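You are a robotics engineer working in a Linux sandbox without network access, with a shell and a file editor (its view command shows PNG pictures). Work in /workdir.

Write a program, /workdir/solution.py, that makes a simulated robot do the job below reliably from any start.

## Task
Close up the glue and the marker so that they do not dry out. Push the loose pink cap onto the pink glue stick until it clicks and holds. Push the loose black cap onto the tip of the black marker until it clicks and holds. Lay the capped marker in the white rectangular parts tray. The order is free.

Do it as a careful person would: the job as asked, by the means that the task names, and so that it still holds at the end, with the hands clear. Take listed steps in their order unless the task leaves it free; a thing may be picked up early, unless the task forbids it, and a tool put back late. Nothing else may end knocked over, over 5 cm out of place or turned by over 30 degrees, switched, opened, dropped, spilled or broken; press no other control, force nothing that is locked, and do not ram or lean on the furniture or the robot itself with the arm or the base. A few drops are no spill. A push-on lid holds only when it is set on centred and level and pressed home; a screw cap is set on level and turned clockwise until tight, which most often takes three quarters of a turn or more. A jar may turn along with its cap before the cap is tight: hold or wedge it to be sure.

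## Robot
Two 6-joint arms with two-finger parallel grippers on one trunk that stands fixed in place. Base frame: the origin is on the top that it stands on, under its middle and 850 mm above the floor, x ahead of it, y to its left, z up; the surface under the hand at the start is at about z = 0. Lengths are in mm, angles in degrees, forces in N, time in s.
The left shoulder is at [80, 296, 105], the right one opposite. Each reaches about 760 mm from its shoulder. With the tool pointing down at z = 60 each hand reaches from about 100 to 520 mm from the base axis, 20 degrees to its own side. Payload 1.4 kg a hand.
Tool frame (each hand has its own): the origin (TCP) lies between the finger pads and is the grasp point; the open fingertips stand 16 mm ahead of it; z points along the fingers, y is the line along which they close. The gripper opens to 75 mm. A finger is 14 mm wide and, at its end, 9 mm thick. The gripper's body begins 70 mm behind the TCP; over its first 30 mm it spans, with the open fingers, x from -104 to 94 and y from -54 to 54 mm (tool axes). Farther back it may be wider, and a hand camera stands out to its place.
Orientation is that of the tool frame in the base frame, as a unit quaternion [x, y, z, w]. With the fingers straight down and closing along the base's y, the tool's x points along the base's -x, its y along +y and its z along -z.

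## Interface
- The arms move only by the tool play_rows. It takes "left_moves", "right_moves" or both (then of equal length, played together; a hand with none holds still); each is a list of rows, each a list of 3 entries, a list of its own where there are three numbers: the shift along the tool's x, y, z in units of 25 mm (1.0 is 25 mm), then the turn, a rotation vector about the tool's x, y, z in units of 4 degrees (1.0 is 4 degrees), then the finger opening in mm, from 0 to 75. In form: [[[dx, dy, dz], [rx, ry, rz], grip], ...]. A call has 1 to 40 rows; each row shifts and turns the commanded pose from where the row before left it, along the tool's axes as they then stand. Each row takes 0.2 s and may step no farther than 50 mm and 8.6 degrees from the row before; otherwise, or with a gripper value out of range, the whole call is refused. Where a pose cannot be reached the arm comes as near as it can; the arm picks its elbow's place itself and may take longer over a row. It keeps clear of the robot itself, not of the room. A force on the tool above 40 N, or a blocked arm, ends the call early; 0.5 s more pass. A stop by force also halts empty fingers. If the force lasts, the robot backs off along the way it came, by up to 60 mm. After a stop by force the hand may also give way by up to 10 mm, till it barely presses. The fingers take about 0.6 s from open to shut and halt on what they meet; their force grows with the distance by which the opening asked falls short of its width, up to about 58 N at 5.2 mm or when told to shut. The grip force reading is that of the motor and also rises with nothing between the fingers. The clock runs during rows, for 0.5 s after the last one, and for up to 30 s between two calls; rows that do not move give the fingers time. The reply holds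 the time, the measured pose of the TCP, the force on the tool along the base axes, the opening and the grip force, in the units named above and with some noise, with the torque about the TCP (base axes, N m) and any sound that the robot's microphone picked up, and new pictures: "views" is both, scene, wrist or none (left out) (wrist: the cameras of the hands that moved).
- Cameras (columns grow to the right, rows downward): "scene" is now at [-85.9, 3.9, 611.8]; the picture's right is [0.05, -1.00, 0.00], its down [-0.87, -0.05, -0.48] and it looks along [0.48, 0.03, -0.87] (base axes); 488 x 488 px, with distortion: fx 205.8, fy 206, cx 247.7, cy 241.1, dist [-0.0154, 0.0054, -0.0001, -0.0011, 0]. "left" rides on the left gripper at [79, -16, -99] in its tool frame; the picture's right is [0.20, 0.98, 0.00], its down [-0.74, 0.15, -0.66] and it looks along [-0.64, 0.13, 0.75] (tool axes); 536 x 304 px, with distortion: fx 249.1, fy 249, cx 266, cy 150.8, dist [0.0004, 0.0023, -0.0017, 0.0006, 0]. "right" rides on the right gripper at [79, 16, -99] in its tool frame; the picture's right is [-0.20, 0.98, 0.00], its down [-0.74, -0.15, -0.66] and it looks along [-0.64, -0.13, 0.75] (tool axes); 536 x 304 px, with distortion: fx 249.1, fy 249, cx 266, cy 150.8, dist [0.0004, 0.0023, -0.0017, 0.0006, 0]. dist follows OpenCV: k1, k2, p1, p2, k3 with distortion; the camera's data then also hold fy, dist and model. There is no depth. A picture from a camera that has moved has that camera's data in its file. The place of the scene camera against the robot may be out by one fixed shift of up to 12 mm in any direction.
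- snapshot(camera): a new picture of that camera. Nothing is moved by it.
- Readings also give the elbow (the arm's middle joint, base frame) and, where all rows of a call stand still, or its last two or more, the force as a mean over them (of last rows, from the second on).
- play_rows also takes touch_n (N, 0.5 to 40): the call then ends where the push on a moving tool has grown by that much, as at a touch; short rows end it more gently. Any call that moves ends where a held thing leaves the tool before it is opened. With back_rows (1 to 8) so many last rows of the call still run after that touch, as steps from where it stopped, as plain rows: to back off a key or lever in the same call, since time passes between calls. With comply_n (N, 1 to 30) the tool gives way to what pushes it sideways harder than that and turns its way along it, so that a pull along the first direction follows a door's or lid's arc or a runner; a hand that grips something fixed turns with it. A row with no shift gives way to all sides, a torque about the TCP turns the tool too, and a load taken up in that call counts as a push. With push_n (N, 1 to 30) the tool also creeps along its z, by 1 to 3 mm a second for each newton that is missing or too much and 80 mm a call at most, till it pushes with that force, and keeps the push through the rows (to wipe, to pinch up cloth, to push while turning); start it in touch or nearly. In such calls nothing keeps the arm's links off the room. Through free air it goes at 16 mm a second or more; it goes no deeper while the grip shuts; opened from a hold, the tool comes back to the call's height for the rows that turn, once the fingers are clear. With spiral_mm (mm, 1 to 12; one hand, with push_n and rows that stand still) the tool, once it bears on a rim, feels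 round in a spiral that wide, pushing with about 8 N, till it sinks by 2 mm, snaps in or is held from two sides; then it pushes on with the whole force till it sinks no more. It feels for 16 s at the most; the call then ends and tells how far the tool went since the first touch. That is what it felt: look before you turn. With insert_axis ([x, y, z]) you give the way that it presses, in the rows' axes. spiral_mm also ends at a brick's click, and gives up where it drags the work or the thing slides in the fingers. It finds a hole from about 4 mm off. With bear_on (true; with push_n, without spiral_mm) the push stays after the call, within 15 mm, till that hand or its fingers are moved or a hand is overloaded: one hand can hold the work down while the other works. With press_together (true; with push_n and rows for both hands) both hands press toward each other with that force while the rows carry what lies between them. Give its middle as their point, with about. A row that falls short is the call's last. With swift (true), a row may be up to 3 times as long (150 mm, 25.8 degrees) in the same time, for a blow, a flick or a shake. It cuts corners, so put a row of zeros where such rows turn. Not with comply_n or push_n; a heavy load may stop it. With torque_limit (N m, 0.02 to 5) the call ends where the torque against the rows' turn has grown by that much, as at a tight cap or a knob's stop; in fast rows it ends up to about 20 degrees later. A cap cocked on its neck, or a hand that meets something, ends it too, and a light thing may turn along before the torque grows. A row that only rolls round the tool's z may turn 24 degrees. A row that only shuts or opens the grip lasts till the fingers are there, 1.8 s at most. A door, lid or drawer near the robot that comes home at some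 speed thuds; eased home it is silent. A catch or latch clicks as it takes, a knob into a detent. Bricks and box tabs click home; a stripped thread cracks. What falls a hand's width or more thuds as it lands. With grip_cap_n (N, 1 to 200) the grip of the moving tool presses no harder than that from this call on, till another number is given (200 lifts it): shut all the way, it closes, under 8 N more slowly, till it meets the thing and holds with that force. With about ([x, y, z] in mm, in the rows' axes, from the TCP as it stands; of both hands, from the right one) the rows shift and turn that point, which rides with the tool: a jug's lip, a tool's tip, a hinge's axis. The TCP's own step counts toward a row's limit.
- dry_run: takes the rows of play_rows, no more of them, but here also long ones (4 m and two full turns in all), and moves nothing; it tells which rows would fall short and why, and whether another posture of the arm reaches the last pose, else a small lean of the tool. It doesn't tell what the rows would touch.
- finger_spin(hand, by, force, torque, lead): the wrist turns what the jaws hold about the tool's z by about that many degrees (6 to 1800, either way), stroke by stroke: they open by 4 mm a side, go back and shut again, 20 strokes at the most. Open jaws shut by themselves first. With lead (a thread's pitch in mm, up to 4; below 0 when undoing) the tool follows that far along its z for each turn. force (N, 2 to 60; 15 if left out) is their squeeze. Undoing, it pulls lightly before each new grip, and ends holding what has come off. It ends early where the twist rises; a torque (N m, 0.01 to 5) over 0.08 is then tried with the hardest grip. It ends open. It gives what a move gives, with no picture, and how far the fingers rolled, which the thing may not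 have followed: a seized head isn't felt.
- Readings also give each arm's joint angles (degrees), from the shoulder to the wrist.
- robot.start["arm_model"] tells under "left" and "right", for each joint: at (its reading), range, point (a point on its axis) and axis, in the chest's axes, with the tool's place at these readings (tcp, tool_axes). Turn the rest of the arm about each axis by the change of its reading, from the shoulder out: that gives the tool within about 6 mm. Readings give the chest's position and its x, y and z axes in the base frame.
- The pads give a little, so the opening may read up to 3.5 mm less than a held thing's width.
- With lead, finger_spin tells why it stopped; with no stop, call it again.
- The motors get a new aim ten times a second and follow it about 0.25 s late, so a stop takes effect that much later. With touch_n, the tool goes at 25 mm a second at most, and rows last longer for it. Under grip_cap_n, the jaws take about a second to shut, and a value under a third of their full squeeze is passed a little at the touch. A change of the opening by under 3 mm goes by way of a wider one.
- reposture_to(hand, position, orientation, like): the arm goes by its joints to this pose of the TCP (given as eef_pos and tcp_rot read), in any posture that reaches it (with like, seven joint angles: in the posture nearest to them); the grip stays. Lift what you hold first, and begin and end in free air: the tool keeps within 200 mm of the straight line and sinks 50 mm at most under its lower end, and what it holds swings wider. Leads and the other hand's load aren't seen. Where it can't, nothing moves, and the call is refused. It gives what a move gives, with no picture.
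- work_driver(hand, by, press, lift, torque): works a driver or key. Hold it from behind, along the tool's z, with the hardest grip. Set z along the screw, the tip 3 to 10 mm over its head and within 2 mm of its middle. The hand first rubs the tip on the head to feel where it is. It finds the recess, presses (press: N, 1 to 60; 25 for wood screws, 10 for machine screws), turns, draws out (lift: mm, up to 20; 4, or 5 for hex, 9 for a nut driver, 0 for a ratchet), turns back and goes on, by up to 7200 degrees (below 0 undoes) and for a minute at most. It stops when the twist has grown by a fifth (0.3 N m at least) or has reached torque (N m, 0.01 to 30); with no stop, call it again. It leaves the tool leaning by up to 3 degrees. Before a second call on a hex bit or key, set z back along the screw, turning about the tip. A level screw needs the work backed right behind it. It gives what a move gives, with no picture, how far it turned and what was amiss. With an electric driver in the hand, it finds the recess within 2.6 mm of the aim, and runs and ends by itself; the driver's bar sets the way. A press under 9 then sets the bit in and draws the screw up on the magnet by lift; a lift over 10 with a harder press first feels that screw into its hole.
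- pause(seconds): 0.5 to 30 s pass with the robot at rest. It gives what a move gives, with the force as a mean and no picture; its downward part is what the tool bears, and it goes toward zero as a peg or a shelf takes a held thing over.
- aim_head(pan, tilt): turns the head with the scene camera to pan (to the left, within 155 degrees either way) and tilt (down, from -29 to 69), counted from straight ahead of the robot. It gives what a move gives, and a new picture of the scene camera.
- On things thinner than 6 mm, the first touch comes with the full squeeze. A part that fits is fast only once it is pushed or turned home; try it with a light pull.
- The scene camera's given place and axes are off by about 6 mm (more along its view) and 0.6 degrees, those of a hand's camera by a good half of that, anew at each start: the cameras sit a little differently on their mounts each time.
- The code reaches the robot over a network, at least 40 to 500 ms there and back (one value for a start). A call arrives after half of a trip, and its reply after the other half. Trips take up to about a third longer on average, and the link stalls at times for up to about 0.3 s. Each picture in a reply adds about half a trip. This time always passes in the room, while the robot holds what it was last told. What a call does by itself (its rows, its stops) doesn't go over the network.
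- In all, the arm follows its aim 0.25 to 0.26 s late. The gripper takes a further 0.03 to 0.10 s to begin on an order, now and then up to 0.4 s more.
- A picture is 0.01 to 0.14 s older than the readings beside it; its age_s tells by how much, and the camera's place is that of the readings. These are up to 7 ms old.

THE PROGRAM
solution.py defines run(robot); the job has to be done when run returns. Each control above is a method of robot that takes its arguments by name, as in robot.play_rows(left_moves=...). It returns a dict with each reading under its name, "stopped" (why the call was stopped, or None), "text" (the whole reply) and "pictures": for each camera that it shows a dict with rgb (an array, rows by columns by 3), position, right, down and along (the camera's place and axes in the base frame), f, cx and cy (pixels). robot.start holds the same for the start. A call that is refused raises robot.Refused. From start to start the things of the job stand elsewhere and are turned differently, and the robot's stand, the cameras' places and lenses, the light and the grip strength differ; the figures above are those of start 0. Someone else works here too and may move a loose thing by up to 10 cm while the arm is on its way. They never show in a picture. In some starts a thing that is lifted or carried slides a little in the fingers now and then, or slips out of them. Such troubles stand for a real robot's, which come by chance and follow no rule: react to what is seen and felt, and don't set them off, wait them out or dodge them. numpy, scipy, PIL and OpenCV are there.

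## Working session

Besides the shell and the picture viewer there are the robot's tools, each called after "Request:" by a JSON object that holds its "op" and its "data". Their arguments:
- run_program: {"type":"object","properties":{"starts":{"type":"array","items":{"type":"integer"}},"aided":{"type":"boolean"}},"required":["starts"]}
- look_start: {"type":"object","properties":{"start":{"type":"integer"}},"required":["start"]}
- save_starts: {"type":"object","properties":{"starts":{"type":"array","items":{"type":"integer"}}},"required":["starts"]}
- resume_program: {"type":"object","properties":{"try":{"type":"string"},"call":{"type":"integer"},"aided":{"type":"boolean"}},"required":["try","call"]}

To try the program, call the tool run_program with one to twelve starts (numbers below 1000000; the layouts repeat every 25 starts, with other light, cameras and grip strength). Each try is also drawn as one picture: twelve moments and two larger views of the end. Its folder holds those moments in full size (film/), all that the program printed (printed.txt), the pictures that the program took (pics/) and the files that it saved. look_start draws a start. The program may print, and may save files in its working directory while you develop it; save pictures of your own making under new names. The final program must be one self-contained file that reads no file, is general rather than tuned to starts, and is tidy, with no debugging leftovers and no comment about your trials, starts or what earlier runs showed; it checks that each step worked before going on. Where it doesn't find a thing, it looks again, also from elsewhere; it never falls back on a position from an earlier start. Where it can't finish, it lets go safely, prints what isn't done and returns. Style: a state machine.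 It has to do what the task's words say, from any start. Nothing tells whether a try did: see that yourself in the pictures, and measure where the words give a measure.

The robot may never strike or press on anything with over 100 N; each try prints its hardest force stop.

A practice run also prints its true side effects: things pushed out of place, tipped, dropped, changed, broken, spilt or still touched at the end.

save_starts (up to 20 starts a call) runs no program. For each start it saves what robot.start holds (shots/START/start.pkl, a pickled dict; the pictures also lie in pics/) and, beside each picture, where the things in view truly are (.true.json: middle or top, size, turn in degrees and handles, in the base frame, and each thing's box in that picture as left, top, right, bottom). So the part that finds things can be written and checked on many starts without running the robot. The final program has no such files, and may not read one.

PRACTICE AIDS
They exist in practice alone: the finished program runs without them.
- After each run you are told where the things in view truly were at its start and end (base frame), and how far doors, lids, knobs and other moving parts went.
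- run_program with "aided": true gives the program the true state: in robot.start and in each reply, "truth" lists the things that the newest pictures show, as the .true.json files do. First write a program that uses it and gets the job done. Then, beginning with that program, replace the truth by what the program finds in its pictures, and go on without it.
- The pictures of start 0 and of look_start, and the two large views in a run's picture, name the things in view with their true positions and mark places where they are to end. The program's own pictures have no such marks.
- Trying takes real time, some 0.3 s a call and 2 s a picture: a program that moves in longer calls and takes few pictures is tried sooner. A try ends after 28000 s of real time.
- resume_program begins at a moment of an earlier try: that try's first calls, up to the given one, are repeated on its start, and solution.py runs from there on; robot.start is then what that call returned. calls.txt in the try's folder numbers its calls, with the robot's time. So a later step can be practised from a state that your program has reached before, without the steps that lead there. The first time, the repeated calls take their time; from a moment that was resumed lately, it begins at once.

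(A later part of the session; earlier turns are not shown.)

```bash
cd /workdir; ls; ls src bak dev; wc -l src/*.py; ls -d /workdir/*/ | head -50
```

```text
bak
dev
pics
runs
shots
solution.py
src
start0
bak:
src_016
src_018
src_018b
src_021
src_024
src_026
src_028

dev:
a2.py
base.py
bench.pkl
bench.py
build.py
cam.py
dbg.py
dims.py
drop.py
e1.py
e2.py
e3.py
e4.py
e5.py
e6.py
e7.py
e8.py
e9.py
e_tmp.py
ed.py
fb.py
fing.py
fing2.py
kin.py
lg.py
mkdrop.py
mont.py
rf.py
sim.py
t1.py
t10.py
t11.py
t12.py
t13.py
t14.py
t15.py
t2.py
t20.py
t21.py
t22.py
t23.py
t24.py
t25.py
t26.py
t27.py
t3.py
t30.py
t31.py
t32.py
t33.py
t34.py
t35.py
t36.py
t37.py
t38.py
t39.py
t4.py
t40.py
t41.py
t42.py
t43.py
t44.py
t45.py
t46.py
t47.py
t48.py
t49.py
t5.py
t50.py
t51.py
t52.py
t53.py
t54.py
t55.py
t56.py
t57.py
t58.py
t59.py
t6.py
t60.py
t61.py
t62.py
t7.py
t8.py
t9.py
tools.py
tr.py
zf.py

src:
00_head.py
10_geometry.py
20_shapes.py
30_vision.py
35_fit.py
40_find.py
50_arm.py
55_rig.py
60_space.py
65_plan.py
70_skills.py
80_job.py
    17 src/00_head.py
   109 src/10_geometry.py
   135 src/20_shapes.py
   215 src/30_vision.py
   224 src/35_fit.py
   124 src/40_find.py
   117 src/50_arm.py
   107 src/55_rig.py
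   115 src/60_space.py
   327 src/65_plan.py
   400 src/70_skills.py
   226 src/80_job.py
  2116 total
/workdir/bak/
/workdir/dev/
/workdir/pics/
/workdir/runs/
/workdir/shots/
/workdir/src/
/workdir/start0/
```

```bash
cd /workdir; cat src/00_head.py src/10_geometry.py src/20_shapes.py
```

```text
"""Cap the glue stick and the marker, and lay the capped marker in the parts tray.

The head camera finds the things. The hand cameras then measure them against the fingers, by
fitting their outlines, and steer each grasp and each cap. Lengths are in mm, angles in degrees.
"""

import collections
import contextlib
import enum
import itertools
import re

import cv2
import numpy as np
from scipy.spatial import cKDTree
from scipy.spatial.transform import Rotation

# ---------------------------------------------------------------- geometry
# Poses are 4 x 4 matrices. Most helpers also take stacks of poses, vectors or angles.

X, Y, Z = np.eye(3)
HANDS = ("left", "right")
OTHER = {"left": "right", "right": "left"}
SIDE = {"left": 1.0, "right": -1.0}


def norm(v):
    return np.linalg.norm(v, axis=-1)


def unit(v):
    return v / (norm(v)[..., None] + 1e-12)


def dot(a, b):
    return (a * b).sum(-1)


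def times(numbers, v):
    return np.asarray(numbers, float)[..., None] * v


def across(v, axis):
    """The part of v that is square to a unit axis."""
    return v - times(dot(v, axis), axis)


def turn(rotvec):
    """Rotation matrix of a rotation vector in degrees."""
    rotvec = np.radians(np.asarray(rotvec, float))
    if rotvec.ndim == 1:
        return cv2.Rodrigues(rotvec)[0]
    return Rotation.from_rotvec(rotvec).as_matrix()


def about(axis, degrees):
    return turn(times(degrees, axis))


def turn_vector(rot):
    return Rotation.from_matrix(rot).as_rotvec(degrees=True)


def angle_between(a, b):
    return np.degrees(np.arctan2(norm(np.cross(a, b)), dot(a, b)))


def turn_between(a, b):
    """The shortest rotation that takes direction a to direction b."""
    return about(unit(np.cross(a, b)), angle_between(a, b))


def heading(degrees):
    return times(np.cos(np.radians(degrees)), X) + times(np.sin(np.radians(degrees)), Y)


def bearing(v):
    return np.degrees(np.arctan2(v[..., 1], v[..., 0]))


def frame(rot, pos):
    pose = np.zeros(np.broadcast_shapes(np.shape(rot)[:-2], np.shape(pos)[:-1]) + (4, 4))
    pose[..., :3, :3], pose[..., :3, 3], pose[..., 3, 3] = rot, pos, 1
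    return pose


def offset(shift):
    return frame(np.eye(3), shift)


def axis_frame(axis, pos, toward=(0.1, 0.3, 0.9)):
    """A pose whose z is the given axis and whose x leans to the given side."""
    x = unit(across(np.asarray(toward, float), axis))
    return frame(np.stack([x, np.cross(axis, x), axis], -1), pos)


def inverse(pose):
    return np.linalg.inv(pose)


def carry(pose, points):
    """One point, or a list of points, moved by each pose."""
    points = np.asarray(points, float)
    moved = points @ np.swapaxes(pose[..., :3, :3], -1, -2)
    return moved + (pose[..., :3, 3] if points.ndim == 1 else pose[..., None, :3, 3])


def pinned(rot, point, place):
    """The pose with this rotation that brings one of its points to a place."""
    return frame(rot, place - rot @ np.asarray(point, float))


def shifted(pose, shift):
    return offset(shift) @ pose


def swung(pose, rot, pivot):
    """The pose turned by rot about a point."""
    return pinned(rot, pivot, pivot) @ pose


def between(a, b, share):
    rot = turn(share * turn_vector(b[:3, :3] @ a[:3, :3].T))
    return frame(rot @ a[:3, :3], a[:3, 3] + share * (b[:3, 3] - a[:3, 3]))


# ---------------------------------------------------------------- the things

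# How a surface looks: white, dark, pink, grey, or lighter than what lies beside it.
PLAIN, DARK, PINK, GREY, LIGHT = range(5)


class Shape:
    """A round solid: a stack of (start, end, radius, look) along its own z.

    A cap's z runs from its mouth to its closed end, a body's from its foot to its tip.
    """

    def __init__(self, name, *sections):
        self.name = name
        self.sections = sections
        self.length = max(s[1] for s in sections)
        self.radius = max(s[2] for s in sections)
        self.barrel = max(s[1] for s in sections if s[2] > self.radius - 1)  # where it narrows

    def outline(self, eye, spacing=2.0):
        """Points, tangents, outward directions and looks of the edges seen from eye."""
        reach, facing = np.hypot(*eye[:2]), np.arctan2(eye[1], eye[0])
        parts = []

        def add(angle, radius, height, out, look):
            angle, height = np.broadcast_arrays(angle, height)
            radial = np.column_stack([np.cos(angle), np.sin(angle), 0 * angle])
            points = radial * radius + np.outer(height, Z)
            if out == 0:
                tangent, outward = np.tile(Z, (len(angle), 1)), radial
            else:
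                tangent, outward = np.cross(Z, radial), np.tile(Z * out, (len(angle), 1))
            parts.append((points, tangent, outward, np.full(len(angle), look)))

        for i, (start, end, radius, look) in enumerate(self.sections):
            half = np.arccos(min(radius / reach, 1.0))
            if end - start > 2.5:
                heights = np.linspace(start + 1, end - 1, max(2, int((end - start) / spacing)))
                for sign in (1, -1):
                    add(facing + sign * half, radius, heights, 0, look)
            for height, out in ((start, -1), (end, 1)):
                beside = self.sections[i + out] if 0 <= i + out < len(self.sections) else None
                arc = np.linspace(-0.85, 0.85, int(4 + 2.6 * radius / spacing))
                if beside is None or beside[2] < radius - 0.6:
                    face_seen = (eye[2] - height) * out > 0
                    if face_seen:
                        add(facing + np.pi + arc * (np.pi - half), radius, height, out, look)
                    if look == PLAIN or not face_seen:
                        add(facing + arc * half, radius, height, out, look)
                elif look != PLAIN and beside[3] != look:
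                    add(facing + arc * half, radius, height, out, look)
        return [np.concatenate(column) for column in zip(*parts)]

    def hides(self, eye, points, grow=0.0):
        """Which of the points the solid hides from eye."""
        ray = eye - points
        a = (ray[:, :2] ** 2).sum(1) + 1e-9
        b = (ray[:, :2] * points[:, :2]).sum(1)
        rise = np.where(np.abs(ray[:, 2]) < 1e-6, 1e-6, ray[:, 2])
        hidden = np.zeros(len(points), bool)
        for start, end, radius, _ in self.sections:
            gap = b * b - a * ((points[:, :2] ** 2).sum(1) - (radius + grow) ** 2)
            root = np.sqrt(np.maximum(gap, 0))
            low, high = np.sort([(start - grow - points[:, 2]) / rise,
                                 (end + grow - points[:, 2]) / rise], axis=0)
            enter = np.maximum(np.maximum((-b - root) / a, low), 0)
            hidden |= (gap > 0) & (enter < np.minimum((-b + root) / a, high))
        return hidden

    def distance(self, points):
        """How far the points are from the solid."""
        radial = np.hypot(points[..., 0], points[..., 1])
        gaps = []
        for start, end, radius, _ in self.sections:
            a, b = radial - radius, np.abs(points[..., 2] - (start + end) / 2) - (end - start) / 2
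            gaps.append(np.hypot(a.clip(0), b.clip(0)) + np.maximum(a, b).clip(None, 0))
        return np.min(gaps, axis=0)

    def surface(self):
        """A coarse set of points on the solid."""
        return np.array([heading(angle) * radius + height * Z
                         for start, end, radius, _ in self.sections
                         for height in np.linspace(start, end, int((end - start) / 12) + 2)
                         for angle in range(0, 360, 60)])


class Tray:
    """A flat open box, with its x along its length and its origin under its middle."""

    name, length = "tray", 12.0
    OUTER, INNER, FLOOR = np.array([75.0, 55.0]), np.array([71.0, 51.0]), 4.0

    def outline(self, eye):
        """The edges of the rim's top, and of the floor where a wall shows its inner face."""
        parts = []
        for way, sign in itertools.product((0, 1), (1, -1)):
            side, along, half = sign * np.eye(3)[way], np.eye(3)[1 - way], self.INNER[way]
            edges = [(half, self.length, -1), (self.OUTER[way], self.length, 1)]
            if eye @ side < half - 20:
                edges.append((half, self.FLOOR, 1))
            steps = np.arange(10 - self.INNER[1 - way], self.INNER[1 - way] - 9, 5)
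            parts += [(side * reach + along * step + height * Z, along, side * out, LIGHT)
                      for reach, height, out in edges for step in steps]
        return [np.array(column) for column in zip(*parts)]

    def hides(self, _eye, points, _grow=0.0):
        return np.zeros(len(points), bool)

    def distance(self, points):
        beyond = np.abs(points) - (*self.OUTER, self.length)
        return norm(beyond.clip(0)) + beyond.max(-1).clip(None, 0)

    def surface(self):
        return self.outline(Z)[0]

    @classmethod
    def spare(cls, thing):
        """The least gap between the walls and a thing that lies in the tray's frame."""
        along = np.abs(thing.axis[..., :2])
        extent = thing.shape.length / 2 * along + thing.shape.radius * along[..., ::-1]
        return (cls.INNER - np.abs(thing.middle[..., :2]) - extent).min(-1)


GLUE = Shape("glue stick", (0, 13.4, 12.7, GREY), (13.4, 64.8, 12.5, PLAIN),
             (64.8, 87.6, 8.9, PLAIN))
GLUE_CAP = Shape("pink cap", (0, 37, 12.35, PINK))
CLOSED_GLUE = Shape("capped glue stick", GLUE.sections[0], (13.4, 66.5, 12.5, PLAIN),
                    (66.5, 103.5, 12.35, PINK))
MARKER = Shape("marker", (0, 30.2, 7.7, PLAIN), (30.2, 50.1, 7.8, DARK), (50.1, 93, 7.7, PLAIN),
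               (93, 108.2, 4.1, PLAIN), (108.2, 116.8, 1.8, DARK))
MARKER_CAP = Shape("black cap", (0, 35, 7.6, DARK))
CLOSED_MARKER = Shape("capped marker", *MARKER.sections[:3], (93, 128, 7.6, DARK))
TRAY = Tray()
```

```bash
cd /workdir; cat src/30_vision.py src/35_fit.py src/40_find.py
```

```text
# ---------------------------------------------------------------- cameras

# Edges of a finger as (x, distance out from its pad, z) in the tool frame.
FINGER = np.array([[5.42, 0.56, 16.85], [5.42, 2.96, 16.85], [5.97, 7.57, -11.17],
                   [6.66, 22.0, -47.2], [-7.66, 0.56, 18.46], [-59.2, 0.56, -55.0],
                   [7.0, 0.56, -65.0], [7.0, 25.0, -65.0], [-59.2, 12.0, -65.0],
                   [-7.66, 2.96, 18.46]])
FINGER_EDGES = ((0, 1, 0.5, 0.5, 1), (1, 2, 0.15, 0.9, 10), (2, 3, 0.08, 0.85, 14),
                (4, 0, 0.3, 0.7, 2), (5, 4, 0.45, 0.93, 14))

# For each look, the values of its layer of a picture that are surely not, and well may be, on it.
INSIDE = {PLAIN: (0.22, 0.42), DARK: (0.75, 0.5), GREY: (0.75, 0.5), PINK: (0.16, -0.05),
          LIGHT: (-0.35, -0.6)}


def finger_corners(opening, side):
    corners = FINGER.copy()
    corners[:, 1] = side * (opening / 2 + corners[:, 1])
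    return corners


class View:
    """A picture with its lens. A hand's camera stands at tool @ mount."""

    def __init__(self, picture, hand=None, tool=None, mount=None, opening=None):
        self.rgb = np.asarray(picture["rgb"], np.float32)
        self.size = np.array(self.rgb.shape[1::-1])
        self.focus = np.array([picture["f"], picture.get("fy", picture["f"])], float)
        self.centre = np.array([picture["cx"], picture["cy"]], float)
        self.dist = np.array(picture.get("dist", np.zeros(5)), float)
        u, _, vt = np.linalg.svd(np.column_stack([picture[k] for k in ("right", "down", "along")]))
        self.pose = frame(u @ vt, picture["position"])
        self.hand, self.tool, self.opening = hand, tool, opening
        if hand:
            self.mount = inverse(tool) @ self.pose if mount is None else mount
            self.pose = tool @ self.mount
        self.table = self._table_colour()
        self.even = self.rgb / self.table
        grey = self.even.mean(2)
        self.layers = {PLAIN: grey, DARK: grey, GREY: grey, LIGHT: -grey,
                       PINK: self.even[..., 1] - 0.7 * self.even[..., 0]}

    def _table_colour(self):
        """The commonest light, nearly grey colour."""
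        pixels = self.rgb[::4, ::4].reshape(-1, 3)
        pixels = pixels[np.ptp(pixels, axis=1) < 0.3 * pixels.max(1)]
        level = pixels.mean(1)
        return np.median(pixels[level > 0.7 * np.percentile(level, 90)], axis=0) + 1.0

    def project(self, points, pose=None):
        pose = self.pose if pose is None else pose
        seen = (np.asarray(points, float) - pose[:3, 3]) @ pose[:3, :3]
        x, y = np.moveaxis(seen[..., :2] / np.maximum(seen[..., 2:], 5.0), -1, 0).clip(-3, 3)
        k1, k2, p1, p2, k3 = self.dist
        r2 = x * x + y * y
        swell = 1 + r2 * (k1 + r2 * (k2 + r2 * k3))
        bent = np.stack([x * swell + 2 * p1 * x * y + p2 * (r2 + 2 * x * x),
                         y * swell + p1 * (r2 + 2 * y * y) + 2 * p2 * x * y], -1)
        return bent * self.focus + self.centre

    def inside(self, pixels, margin=3):
        return ((pixels > margin) & (pixels < self.size - 1 - margin)).all(-1)

    def normals(self, points, tangents, outward, pose=None):
        """Pixels of edge points, and the edge's outward normals in the picture."""
        pixels = self.project(points, pose)
        along = unit(self.project(points + 0.1 * tangents, pose) - pixels)
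        normal = np.column_stack([along[:, 1], -along[:, 0]])
        out = self.project(points + 0.1 * outward, pose) - pixels
        return pixels, normal * np.where((normal * out).sum(1) < 0, -1, 1)[:, None]

    def covered(self, points, radius):
        """Mask of the pixels that balls round the points cover."""
        mask = np.zeros(self.rgb.shape[:2], np.uint8)
        for (u, v), depth in zip(self.project(points), carry(inverse(self.pose), points)[:, 2]):
            if depth > 20:
                cv2.circle(mask, (int(u), int(v)), int(self.focus[0] * radius / depth + 1), 1, -1)
        return mask > 0


def sample(image, pixels):
    """Bilinear values of an image at an array of pixels."""
    flat = np.asarray(pixels, np.float32).reshape(-1, 2)
    padded = np.resize(flat, (len(flat) // 1024 + 1, 1024, 2))
    values = cv2.remap(image, padded, None, cv2.INTER_LINEAR, borderMode=cv2.BORDER_REPLICATE)
    return values.reshape((-1,) + image.shape[2:])[:len(flat)].reshape(
        pixels.shape[:-1] + image.shape[2:])


def find_edges(view, pixels, normals, looks, reach):
    """Offsets along the normals to the best edge within reach, and its contrast."""
    steps = np.arange(-reach - 3, reach + 3.01, 0.25)
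    sideways = np.column_stack([normals[:, 1], -normals[:, 0]])
    line = pixels[:, None] + normals[:, None] * steps[:, None]
    profile = np.zeros(line.shape[:2])
    for look in np.unique(looks):
        for slide in (-1.0, 0.0, 1.0):
            which = looks == look
            profile[which] += sample(view.layers[look],
                                     line[which] + slide * sideways[which, None]) / 3
    rise, steps = profile[:, 8:] - profile[:, :-8], steps[4:-4]
    strength = np.where((looks == PLAIN)[:, None], np.abs(rise), rise)
    peaks = np.zeros(strength.shape, bool)
    peaks[:, 1:-1] = (strength[:, 1:-1] >= strength[:, 2:]) & (strength[:, 1:-1] > strength[:, :-2])
    merit = np.sqrt(np.clip(strength, 0, 0.4)) * np.exp(-0.5 * (steps / reach) ** 2)
    best = np.argmax(merit * (peaks & (np.abs(steps) <= reach)), axis=1)
    rows = np.arange(len(best))
    contrast = strength[rows, best] * (best > 0)
    rise = rise * np.sign(rise[rows, best])[:, None]
    weight = np.clip(rise - 0.7 * contrast[:, None], 0, None)
    weight *= np.abs(steps - steps[best][:, None]) <= 1.5
    return (weight * steps).sum(1) / (weight.sum(1) + 1e-9), contrast


def match_outline(view, pixels, normals, looks, reach, swing=0.0, zoom=0.0):
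    """The outline shifted (px), turned (degrees) and zoomed to where the picture bears it out.

    Also returns about how many of its points lie on an edge there, with their colour inside.
    """
    pad, maps = 2 * reach + 3, {}
    for look in np.unique(looks):
        layer = view.layers[look]
        smooth = np.subtract(*(cv2.GaussianBlur(layer, (0, 0), blur) for blur in (1.2, 4)))
        images = [cv2.Sobel(smooth, cv2.CV_32F, dx, 1 - dx) / 8 for dx in (1, 0)]
        wrong, right = INSIDE[look]
        images.append(((layer - wrong) / (right - wrong)).clip(0, 1))
        maps[look] = [np.pad(image, pad) for image in images]
    middle = pixels.mean(0)
    span = np.linalg.norm(pixels - middle, axis=1).max()
    shifts = np.arange(-reach, reach + 1)
    nearness = 1 - 0.1 * (shifts[:, None] ** 2 + shifts ** 2) / reach ** 2

    def spread(limit, step):
        count = int(limit / step + 0.5)
        return np.arange(-count, count + 1) * step

    def window(image, pixel):
        u, v = np.round(pixel).astype(int) + pad - reach
        return image[v:v + len(shifts), u:u + len(shifts)]

    best = (pixels, 0.0)
    for angle, growth in itertools.product(spread(swing, np.degrees(2.5 / span)),
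                                           spread(zoom, max(0.025, 2.5 / span))):
        rot = turn(Z * angle)[:2, :2]
        moved = (pixels - middle) @ rot.T * (1 + growth) + middle
        near = view.inside(moved, -reach)
        score = np.zeros((len(shifts),) * 2, np.float32)
        for pixel, normal, look in zip(moved[near], normals[near] @ rot.T, looks[near]):
            (nx, ny), (gx, gy) = normal.tolist(), (window(m, pixel) for m in maps[look][:2])
            step = gx * nx + gy * ny
            clean = ((np.abs(step) if look == PLAIN else step) - np.abs(gx * ny - gy * nx)).clip(0)
            score += (clean / (clean + (0.012 if look in (PLAIN, LIGHT) else 0.025))
                      * window(maps[look][2], pixel - 1.5 * normal))
        score *= nearness
        row, column = np.unravel_index(score.argmax(), score.shape)
        if score.max() > best[1]:
            best = (moved + [shifts[column], shifts[row]], score.max())
    return best


def refine(misfit, x, sigma, weights, tolerance, expected=0.0):
    """Robust Gauss-Newton steps on misfit(x), with x drawn to what is expected by its sigma."""
    for _ in range(3):
        residual = misfit(x)
        slope = np.array([misfit(x + 1e-3 * e) - residual for e in np.eye(len(x))]).T / 1e-3
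        w = weights / (1 + (residual / tolerance) ** 2)
        x = x - np.linalg.solve(slope.T @ (slope * w[:, None]) + np.diag(sigma ** -2.0),
                                slope.T @ (w * residual) + (x - expected) / sigma ** 2)
    return x


def calibrate_mount(views):
    """Where a hand's camera sits on its tool, from the outline of its own fingers.

    Returns the mount and the share of the outline that was found.
    """
    outlines = []
    for view in views:
        parts = []
        for side in (1, -1):
            corners = finger_corners(view.opening, side)
            for a, b, first, last, count in FINGER_EDGES:
                if a >= 4 and side * view.mount[1, 3] > 0 and view.opening < 45:
                    continue
                edge = corners[b] - corners[a]
                out = Z if a == 0 else side * Y * (1 if a < 4 else -1)
                parts.append((corners[a] + np.linspace(first, last, count)[:, None] * edge,
                              np.tile(unit(edge), (count, 1)), np.tile(out, (count, 1))))
        outlines.append([np.concatenate(column) for column in zip(*parts)])

    def mount(x):
        return frame(turn(x[3:]) @ views[0].mount[:3, :3], views[0].mount[:3, 3] + x[:3])

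    x, sigma = np.zeros(6), np.array([3.0, 3.0, 3.0, 0.3, 0.3, 0.3])
    for reach in (None, 6, 3, 2, 2):
        found = []
        for view, (points, tangents, outward) in zip(views, outlines):
            pixels, normals = view.normals(points, tangents, outward, mount(x))
            looks = np.full(len(points), DARK)
            if reach is None:
                edges, good = match_outline(view, pixels, normals, looks, 22)[0], looks > 0
            else:
                shift, contrast = find_edges(view, pixels, normals, looks, reach)
                edges, good = pixels + normals * shift[:, None], contrast > 0.12
            found.append((view, points, edges, normals, good))

        def misfit(x):
            return np.concatenate([((view.project(points, mount(x)) - edges) * normals).sum(1)
                                   for view, points, edges, normals, _ in found])

        good = np.concatenate([f[4] for f in found])
        x = refine(misfit, x, sigma, good * (0.2 if reach is None else 10.0), (reach or 20) / 4)
    return mount(x), np.mean(good & (np.abs(misfit(x)) < 0.7))


# ---------------------------------------------------------------- fitting things to pictures

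ARM_DOUBT = np.array([10.0, 10.0, 7.0, 2.5, 2.5, 2.5])
ON_TABLE = np.array([5.0, 5.0, 0.3, 0.3, 0.3, 10.0])
IN_HAND = np.array([3.0, 0.6, 3.0, 1.0, 6.0, 1.0])


def erred(tool, error):
    """The true pose of a tool that is off its reading by a shift and a turn."""
    return frame(turn(error[3:]) @ tool[:3, :3], tool[:3, 3] + error[:3])


class Thing:
    """A shape with its pose: in the tool frame of the hand that holds it, or in the base frame."""

    def __init__(self, shape, pose, hand=None):
        self.shape, self.pose, self.hand = shape, pose, hand

    @property
    def axis(self):
        return self.pose[..., :3, 2]

    @property
    def upright(self):
        return np.all(np.abs(self.axis[..., 2]) > 0.7)

    def point(self, height):
        return self.pose[..., :3, 3] + times(height, self.axis)

    @property
    def middle(self):
        return self.point(self.shape.length / 2)

    def matches(self, other):
        return (self.shape is other.shape and self.upright == other.upright
                and norm(self.middle - other.middle) < 25)

    def surface(self):
        return carry(self.pose, self.shape.surface())

    def distance(self, points):
        return self.shape.distance(carry(inverse(self.pose), points))

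    def flipped(self):
        return Thing(self.shape, axis_frame(-self.axis, self.point(self.shape.length)), self.hand)

    def corrected(self, x):
        pivot = np.zeros(3) if self.hand else self.middle
        return Thing(self.shape, shifted(swung(self.pose, turn(x[3:]), pivot), x[:3]), self.hand)


def lying(shape, middle, yaw, incline=0.0):
    axis = about(Z, yaw) @ about(-Y, incline) @ X
    return Thing(shape, axis_frame(axis, middle - shape.length / 2 * axis, Z))


class Fit:
    """Poses of things and of the hands that see them, fitted together to the edges in the views.

    doubt is how far (mm) the things may lie from where they are expected, and errors how far
    each hand was last found from its reading. Afterwards tools are the true tool poses, things
    the corrected things, placed the same in the base frame, and support[hand, i] the share of
    thing i's visible outline that this hand's view bears out.
    """

    def __init__(self, views, things, doubt, errors, others=()):
        self.views, self.given, self.others = views, things, others
        self.sigma = np.concatenate([ARM_DOUBT] * len(views)
                                    + [IN_HAND if t.hand else ON_TABLE for t in things])
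        x = np.concatenate([errors[view.hand] for view in views] + [np.zeros(6)] * len(things))
        pairs = list(itertools.product(range(len(views)), range(len(things))))
        pairs.sort(key=lambda pair: (things[pair[1]].hand != views[pair[0]].hand,
                                     -things[pair[1]].shape.length))
        self.found, start = {}, x
        for rough, (v, t) in itertools.product((doubt, 12, 5) if doubt > 12 else (doubt,), pairs):
            own = things[t].hand == views[v].hand
            self._gather(x, v, t, doubt=min(rough, 10) if own else rough)
            for tolerance in (rough + 3, 3):
                x = refine(self._misfit, x, self.sigma, 0.1 * self._weights(), tolerance, start)
        for near in (4, 2.5, 1.5, 1.5):
            for v, t in pairs:
                self._gather(x, v, t, near=near)
            x = refine(self._misfit, x, self.sigma, 3.0 * self._weights(), near / 3)
        self.errors = {view.hand: x[6 * v:6 * v + 6] for v, view in enumerate(views)}
        self.tools, self.things, self.placed = self._unpack(x)
        self.support, self.count, self.poor = {}, {}, set()
        for (v, t), (points, edges, normals, weights) in self.found.items():
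            pixels = views[v].project(carry(self.placed[t].pose, points), self._eye(self.tools, v))
            good = (np.abs(((pixels - edges) * normals).sum(1)) < 1.1) & (weights > 0.2)
            self.support[views[v].hand, t] = good.sum() / max(len(good), 1)
            self.count[views[v].hand, t] = int(good.sum())
            wanted = 0.85 if things[t].shape is TRAY and doubt > 10 else 0.66
            if len(good) > 20 and good.mean() < wanted:
                self.poor.add((views[v].hand, t))

    def sees(self, hand, i):
        return self.support[hand, i] > 0.52 and self.count[hand, i] >= 12

    def merit(self):
        return sum(self.count[pair] * support for pair, support in self.support.items())

    def hollowness(self, height):
        """How much lighter than its middle a cap's end is all round; None if it is not seen."""
        view, cap, eye = self.views[0], self.placed[0], self._eye(self.tools, 0)
        tone = view.even[..., 0] - (cap.shape is GLUE_CAP) * view.even[..., 1]

        def ring(radius, slide=0.0):
            return carry(cap.pose, radius * heading(np.arange(0, 360, 10.0)) + (height + slide) * Z)

        def contrast(slide):
            rim, core = (sample(tone, view.project(ring(radius, slide), eye))
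                         for radius in (cap.shape.radius - 1.3, cap.shape.radius / 3))
            return np.percentile(rim, 15) / max(np.median(core), 0.01)

        edge = ring(cap.shape.radius + 1)
        hidden = self._hidden(self.tools, self.placed, 0, 0, edge)
        if hidden.any() or not view.inside(view.project(edge, eye)).all():
            return None
        return max(map(contrast, np.arange(-4, 4.1, 0.5)))

    def _hidden(self, tools, placed, v, t, points):
        """Which points of thing t the fingers or other things hide in view v."""
        eye, hidden = self._eye(tools, v)[:3, 3], np.zeros(len(points), bool)
        for other in placed[:t] + placed[t + 1:] + list(self.others):
            back = inverse(other.pose)
            hidden |= other.shape.hides(carry(back, eye), carry(back, points), -0.3)
        for holder in self.views:
            back = inverse(tools[holder.hand])
            hidden |= fingers_hide(holder.opening, carry(back, eye), carry(back, points))
        return hidden

    def _unpack(self, x):
        blocks = x.reshape(-1, 6)
        tools = {view.hand: erred(view.tool, block) for view, block in zip(self.views, blocks)}
        things = [t.corrected(b) for t, b in zip(self.given, blocks[len(self.views):])]
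        placed = [Thing(t.shape, tools[t.hand] @ t.pose) if t.hand else t for t in things]
        return tools, things, placed

    def _eye(self, tools, v):
        return tools[self.views[v].hand] @ self.views[v].mount

    def _gather(self, x, v, t, near=0.0, doubt=0.0):
        """Pair the visible outline of thing t with places in view v, as a whole or edge by edge."""
        tools, _, placed = self._unpack(x)
        view, eye, pose = self.views[v], self._eye(tools, v), placed[t].pose
        local_eye = carry(inverse(pose), eye[:3, 3])
        points, tangents, outward, looks = placed[t].shape.outline(local_eye)
        world = carry(pose, points)
        pixels, normals = view.normals(world, tangents @ pose[:3, :3].T,
                                       outward @ pose[:3, :3].T, eye)
        hidden = placed[t].shape.hides(local_eye, points, -0.2)
        hidden |= self._hidden(tools, placed, v, t, world)
        share = doubt / np.median(norm(world - eye[:3, 3]))
        reach = int(min(3 + share * view.focus[0], 80))
        keep = ~hidden & view.inside(pixels, 6 - reach)
        points, pixels, normals, looks = points[keep], pixels[keep], normals[keep], looks[keep]
        if len(points) < 4:
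            self.found[v, t] = (points, pixels, normals, np.zeros(len(points)))
        elif doubt:
            swing = 2 + doubt / (8 if placed[t].upright or placed[t].hand else 2)
            edges, score = match_outline(view, pixels, normals, looks, reach, swing,
                                         min(0.7 * share, 0.2))
            seen = view.inside(edges)
            self.found[v, t] = (points, edges, normals, 1.0 * seen * (score > 3 + seen.sum() / 8))
        else:
            shift, contrast = find_edges(view, pixels, normals, looks, near)
            floor = np.where(np.isin(looks, (PLAIN, LIGHT)), 0.05, 0.12)
            self.found[v, t] = (points, pixels + normals * shift[:, None], normals,
                                np.clip(contrast, 0, None) ** 2 / (contrast ** 2 + floor ** 2))

    def _weights(self):
        return np.concatenate([found[3] for found in self.found.values()])

    def _misfit(self, x):
        tools, _, placed = self._unpack(x)
        return np.concatenate([
            ((self.views[v].project(carry(placed[t].pose, points), self._eye(tools, v)) - edges)
             * normals).sum(1) for (v, t), (points, edges, normals, _) in self.found.items()])


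def find_load(view, load):
    """Where a thing is that has slid in the fingers of the hand whose view this is."""
    fits = [Fit([view], [load.corrected(np.r_[0, 0, 0, pivot * Y])], 10, {view.hand: np.zeros(6)})
            for pivot in range(-48, 49, 12)]
    return max(fits, key=Fit.merit).things[0]


def find_posture(view, shape, place):
    """How a thing stands or lies that is near a place on the table."""
    postures = [Thing(shape, offset(place))]
    postures += [lying(shape, place + shape.radius * Z, yaw) for yaw in range(0, 180, 30)]
    return max((Fit([view], [posture], 40, {view.hand: np.zeros(6)}) for posture in postures),
               key=Fit.merit).things[0]


def best_fit(views, things, doubt, errors, others):
    """A Fit or, where that is poor, the best of several from other starts."""
    fit = Fit(views, things, doubt, errors, others)
    things = list(things)
    for view, (i, thing) in itertools.product(views, enumerate(things)):
        if thing.hand == view.hand and (view.hand, i) in fit.poor:
            things[i] = find_load(view, thing)
    starts = [(0 * X, max(doubt, 20))]
    if len(views) == 1:
        starts += [(0 * X, 2 * doubt)] * (doubt > 20)
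        starts += [(10 * way, max(doubt, 20)) for way in (X, -X, Y, -Y)]
    for nudge, doubt in starts:
        if fit.poor:
            nudged = {hand: error + np.r_[nudge, 0, 0, 0] for hand, error in errors.items()}
            fit = max(fit, Fit(views, things, doubt, nudged, others), key=Fit.merit)
    return fit


def fingers_hide(opening, eye, points, grow=1.0):
    """Which of the points the fingers hide from eye; all in the tool frame."""
    share = np.linspace(0, 1, 60) ** 1.5
    x, y, z = np.moveaxis(points[:, None] + share[:, None] * (eye - points)[:, None], -1, 0)
    out = np.abs(y) - opening / 2
    finger = ((z < 18 + grow) & (z > -65) & (x < 7 + grow) & (x > -8 - grow + 0.7 * (z - 18))
              & (out > 0.5 - grow) & (out < np.interp(z, (-50, -11, 18), (25, 7.6, 3)) + grow))
    body = (z <= -58) & (z > -170) & (x < 10) & (x > -100) & (np.abs(y) < 56)
    return (finger | body).any(1)


# ---------------------------------------------------------------- finding things on the table

CELL = 3.0
GROUND = np.stack(np.meshgrid(np.arange(-60, 700, CELL), np.arange(-480, 540, CELL), [8.0],
                              indexing="ij"), -1)[:, :, 0]
COLOUR = {PLAIN: (1.0,) * 3, GREY: (0.62,) * 3, DARK: (0.2,) * 3, PINK: (1.22, 0.47, 0.6)}


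def unlike(seen, expected):
    """From 0 to 1, how much two colours differ; both are relative to the table's."""
    red, green, blue = np.moveaxis(seen - expected, -1, 0)
    return np.minimum(np.sqrt(((red + green + blue) / 1.2) ** 2 + ((red - green) / 0.7) ** 2
                              + ((blue - green) / 0.28) ** 2), 1.0)


class Sight:
    """A picture of the table, searched for things. hidden marks the pixels that show the robot."""

    def __init__(self, view, hidden):
        self.view, self.eye, self.hidden = view, view.pose[:3, 3], hidden.astype(np.float32)
        pixels = view.project(GROUND)
        self.open = self.shows(pixels)
        plan = sample(view.even, pixels)
        table = self.open & (plan.mean(2) > 0.6) & (np.ptp(plan, axis=2) < 0.2)
        weight = table[..., None].astype(np.float32)
        self.level = ((cv2.blur(plan * weight, (61, 61)) + 0.02)
                      / (cv2.blur(weight, (61, 61))[..., None] + 0.02))
        self.plan = plan / self.level

    def shows(self, pixels):
        return self.view.inside(pixels) & (sample(self.hidden, pixels) < 0.5)

    def find(self, shape):
        """Likely poses of a shape as (merit, thing), the best first; a merit of 1 is perfect."""
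        if shape is TRAY:
            return self._find_tray()
        start, end, _, look = max((s for s in shape.sections if s[3] != PLAIN),
                                  key=lambda s: (s[3] == PINK, s[1] - s[0]))
        key = (start + end) / 2
        found = []
        for cell in self._blobs(look):
            for upright in (True, False):
                height = key if upright else shape.radius
                ray = GROUND[cell] - self.eye
                place = self.eye + ray * (height - self.eye[2]) / ray[2]
                best = np.zeros(3)
                for shifts, yaws in (((-4, 0, 4), range(0, 360, 8)), (range(-4, 5, 2), (-3, 0, 3))):
                    yaws = [0] if upright else yaws
                    trials = best + list(itertools.product(shifts, shifts, yaws))
                    axes = np.tile(Z, (len(trials), 1)) if upright else heading(trials[:, 2])
                    feet = place + trials * (1, 1, 0) - key * axes
                    merit = self._merit(shape, feet, axes, self.level[cell])
                    i = merit.argmax()
                    best = trials[i]
                found.append((merit[i], Thing(shape, axis_frame(axes[i], feet[i]))))
        return sorted(found, key=lambda entry: -entry[0])

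    def _blobs(self, look):
        """Cells at the middle of small dark or pink patches."""
        red, green, blue = np.moveaxis(self.plan, -1, 0)
        if look == PINK:
            mark = np.minimum(red - green, 4 * (blue - green)).clip(0, 1)
        else:
            mark = (1 - self.plan.max(2)).clip(0, 1)
        near = cv2.GaussianBlur(mark, (0, 0), 1.8)
        far = cv2.GaussianBlur(mark, (0, 0), 7)
        peak = (near - far) * self.open * (far < 0.4)
        cells = np.argwhere((peak >= cv2.dilate(peak, np.ones((5, 5)))) & (peak > 0.1))
        return sorted(map(tuple, cells), key=lambda cell: far[cell] - peak[cell])[:30]

    def _merit(self, shape, feet, axes, level):
        """How well the colours on and round the shape fit, for each foot and axis."""
        ray = unit(self.eye - feet - shape.length / 2 * axes)
        front = unit(across(ray, axes))
        side = np.cross(axes, front)
        on, expected, leeway, weights, beside = [], [], [], [], []
        for start, end, radius, look in shape.sections:
            count = int((end - start) / 8) + 1
            angles = (-45, 0, 45) if radius > 5 else (0,)
            if radius > 8.5 and look != PINK:  # it stands out from the table by its shaded flanks
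                angles = (-60, -30, 0, 30, 60)
            for height in start + (np.arange(count) + 0.5) * (end - start) / count:
                centre = feet + height * axes
                beside += [centre + sign * (radius + 6) * side for sign in (1, -1)]
                for angle in np.radians(angles):
                    normal = front * np.cos(angle) + side * np.sin(angle)
                    shade = np.interp(normal[:, 2], (-1, 0, 0.6, 1), (0.3, 0.65, 0.8, 1.1))
                    on.append(centre + radius * normal)
                    expected.append(times(shade, np.array(COLOUR[look])))
                    leeway.append(1.4 if look == PINK else 1.0)
                    weights.append(count ** -0.5)
        onward, facing = unit(across(axes, ray)), np.abs(dot(axes, ray))
        for height, sign, section in ((0, -1, 0), (shape.length, 1, -1)):
            reach = sign * (6 + facing * shape.sections[section][2])
            beyond = feet + height * axes + times(reach, onward)
            beside += [beyond - 4 * side, beyond + 4 * side]
        on, beside = (sample(self.view.even, self.view.project(p)) / level for p in (on, beside))
        expected, leeway, weights = np.array(expected), np.array(leeway)[:, None], np.array(weights)
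        expected = times((on.sum(-1) / expected.sum(-1)).clip(1 / leeway, leeway), expected)
        gain = weights @ (unlike(on, 1.0) - unlike(on, expected))
        return gain / (weights @ unlike(expected, 1.0)) - (unlike(beside, 0.97) ** 2).mean(0)

    def _find_tray(self):
        """The tray shows as a thin dark rectangle round a light floor."""
        grey = self.plan.mean(2)
        lines = cv2.morphologyEx(grey, cv2.MORPH_BLACKHAT, np.ones((5, 5))).clip(0, 0.12) / 0.12
        lines *= self.open
        floor = np.interp(grey, (0.8, 1.0), (0, 1)) * (np.ptp(self.plan, axis=2) < 0.2)
        cells = (np.indices((67, 67, 1)).transpose(1, 2, 3, 0)[:, :, 0] - (33, 33, 0)) * CELL
        rim, found = (Tray.OUTER + Tray.INNER) / 2, []
        for yaw in range(0, 180, 3):
            local = (cells @ about(Z, yaw))[..., :2]
            walls = [np.exp(-0.5 * ((sign * local[..., way] - rim[way]) / 2.5) ** 2)
                     * (np.abs(local[..., 1 - way]) < rim[1 - way])
                     for way in (0, 1) for sign in (1, -1)]
            inside = 1.0 * (np.abs(local) < rim - 8).all(-1)
            merit = np.mean([np.sqrt(cv2.filter2D(lines, -1, wall / wall.sum()).clip(0))
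                             for wall in walls], axis=0) ** 1.5
            merit *= cv2.filter2D(floor, -1, inside / inside.sum())
            cell = np.unravel_index(merit.argmax(), merit.shape)
            found.append((merit[cell], Thing(TRAY, frame(about(Z, yaw), GROUND[cell] * (1, 1, 0)))))
        return sorted(found, key=lambda entry: -entry[0])
```

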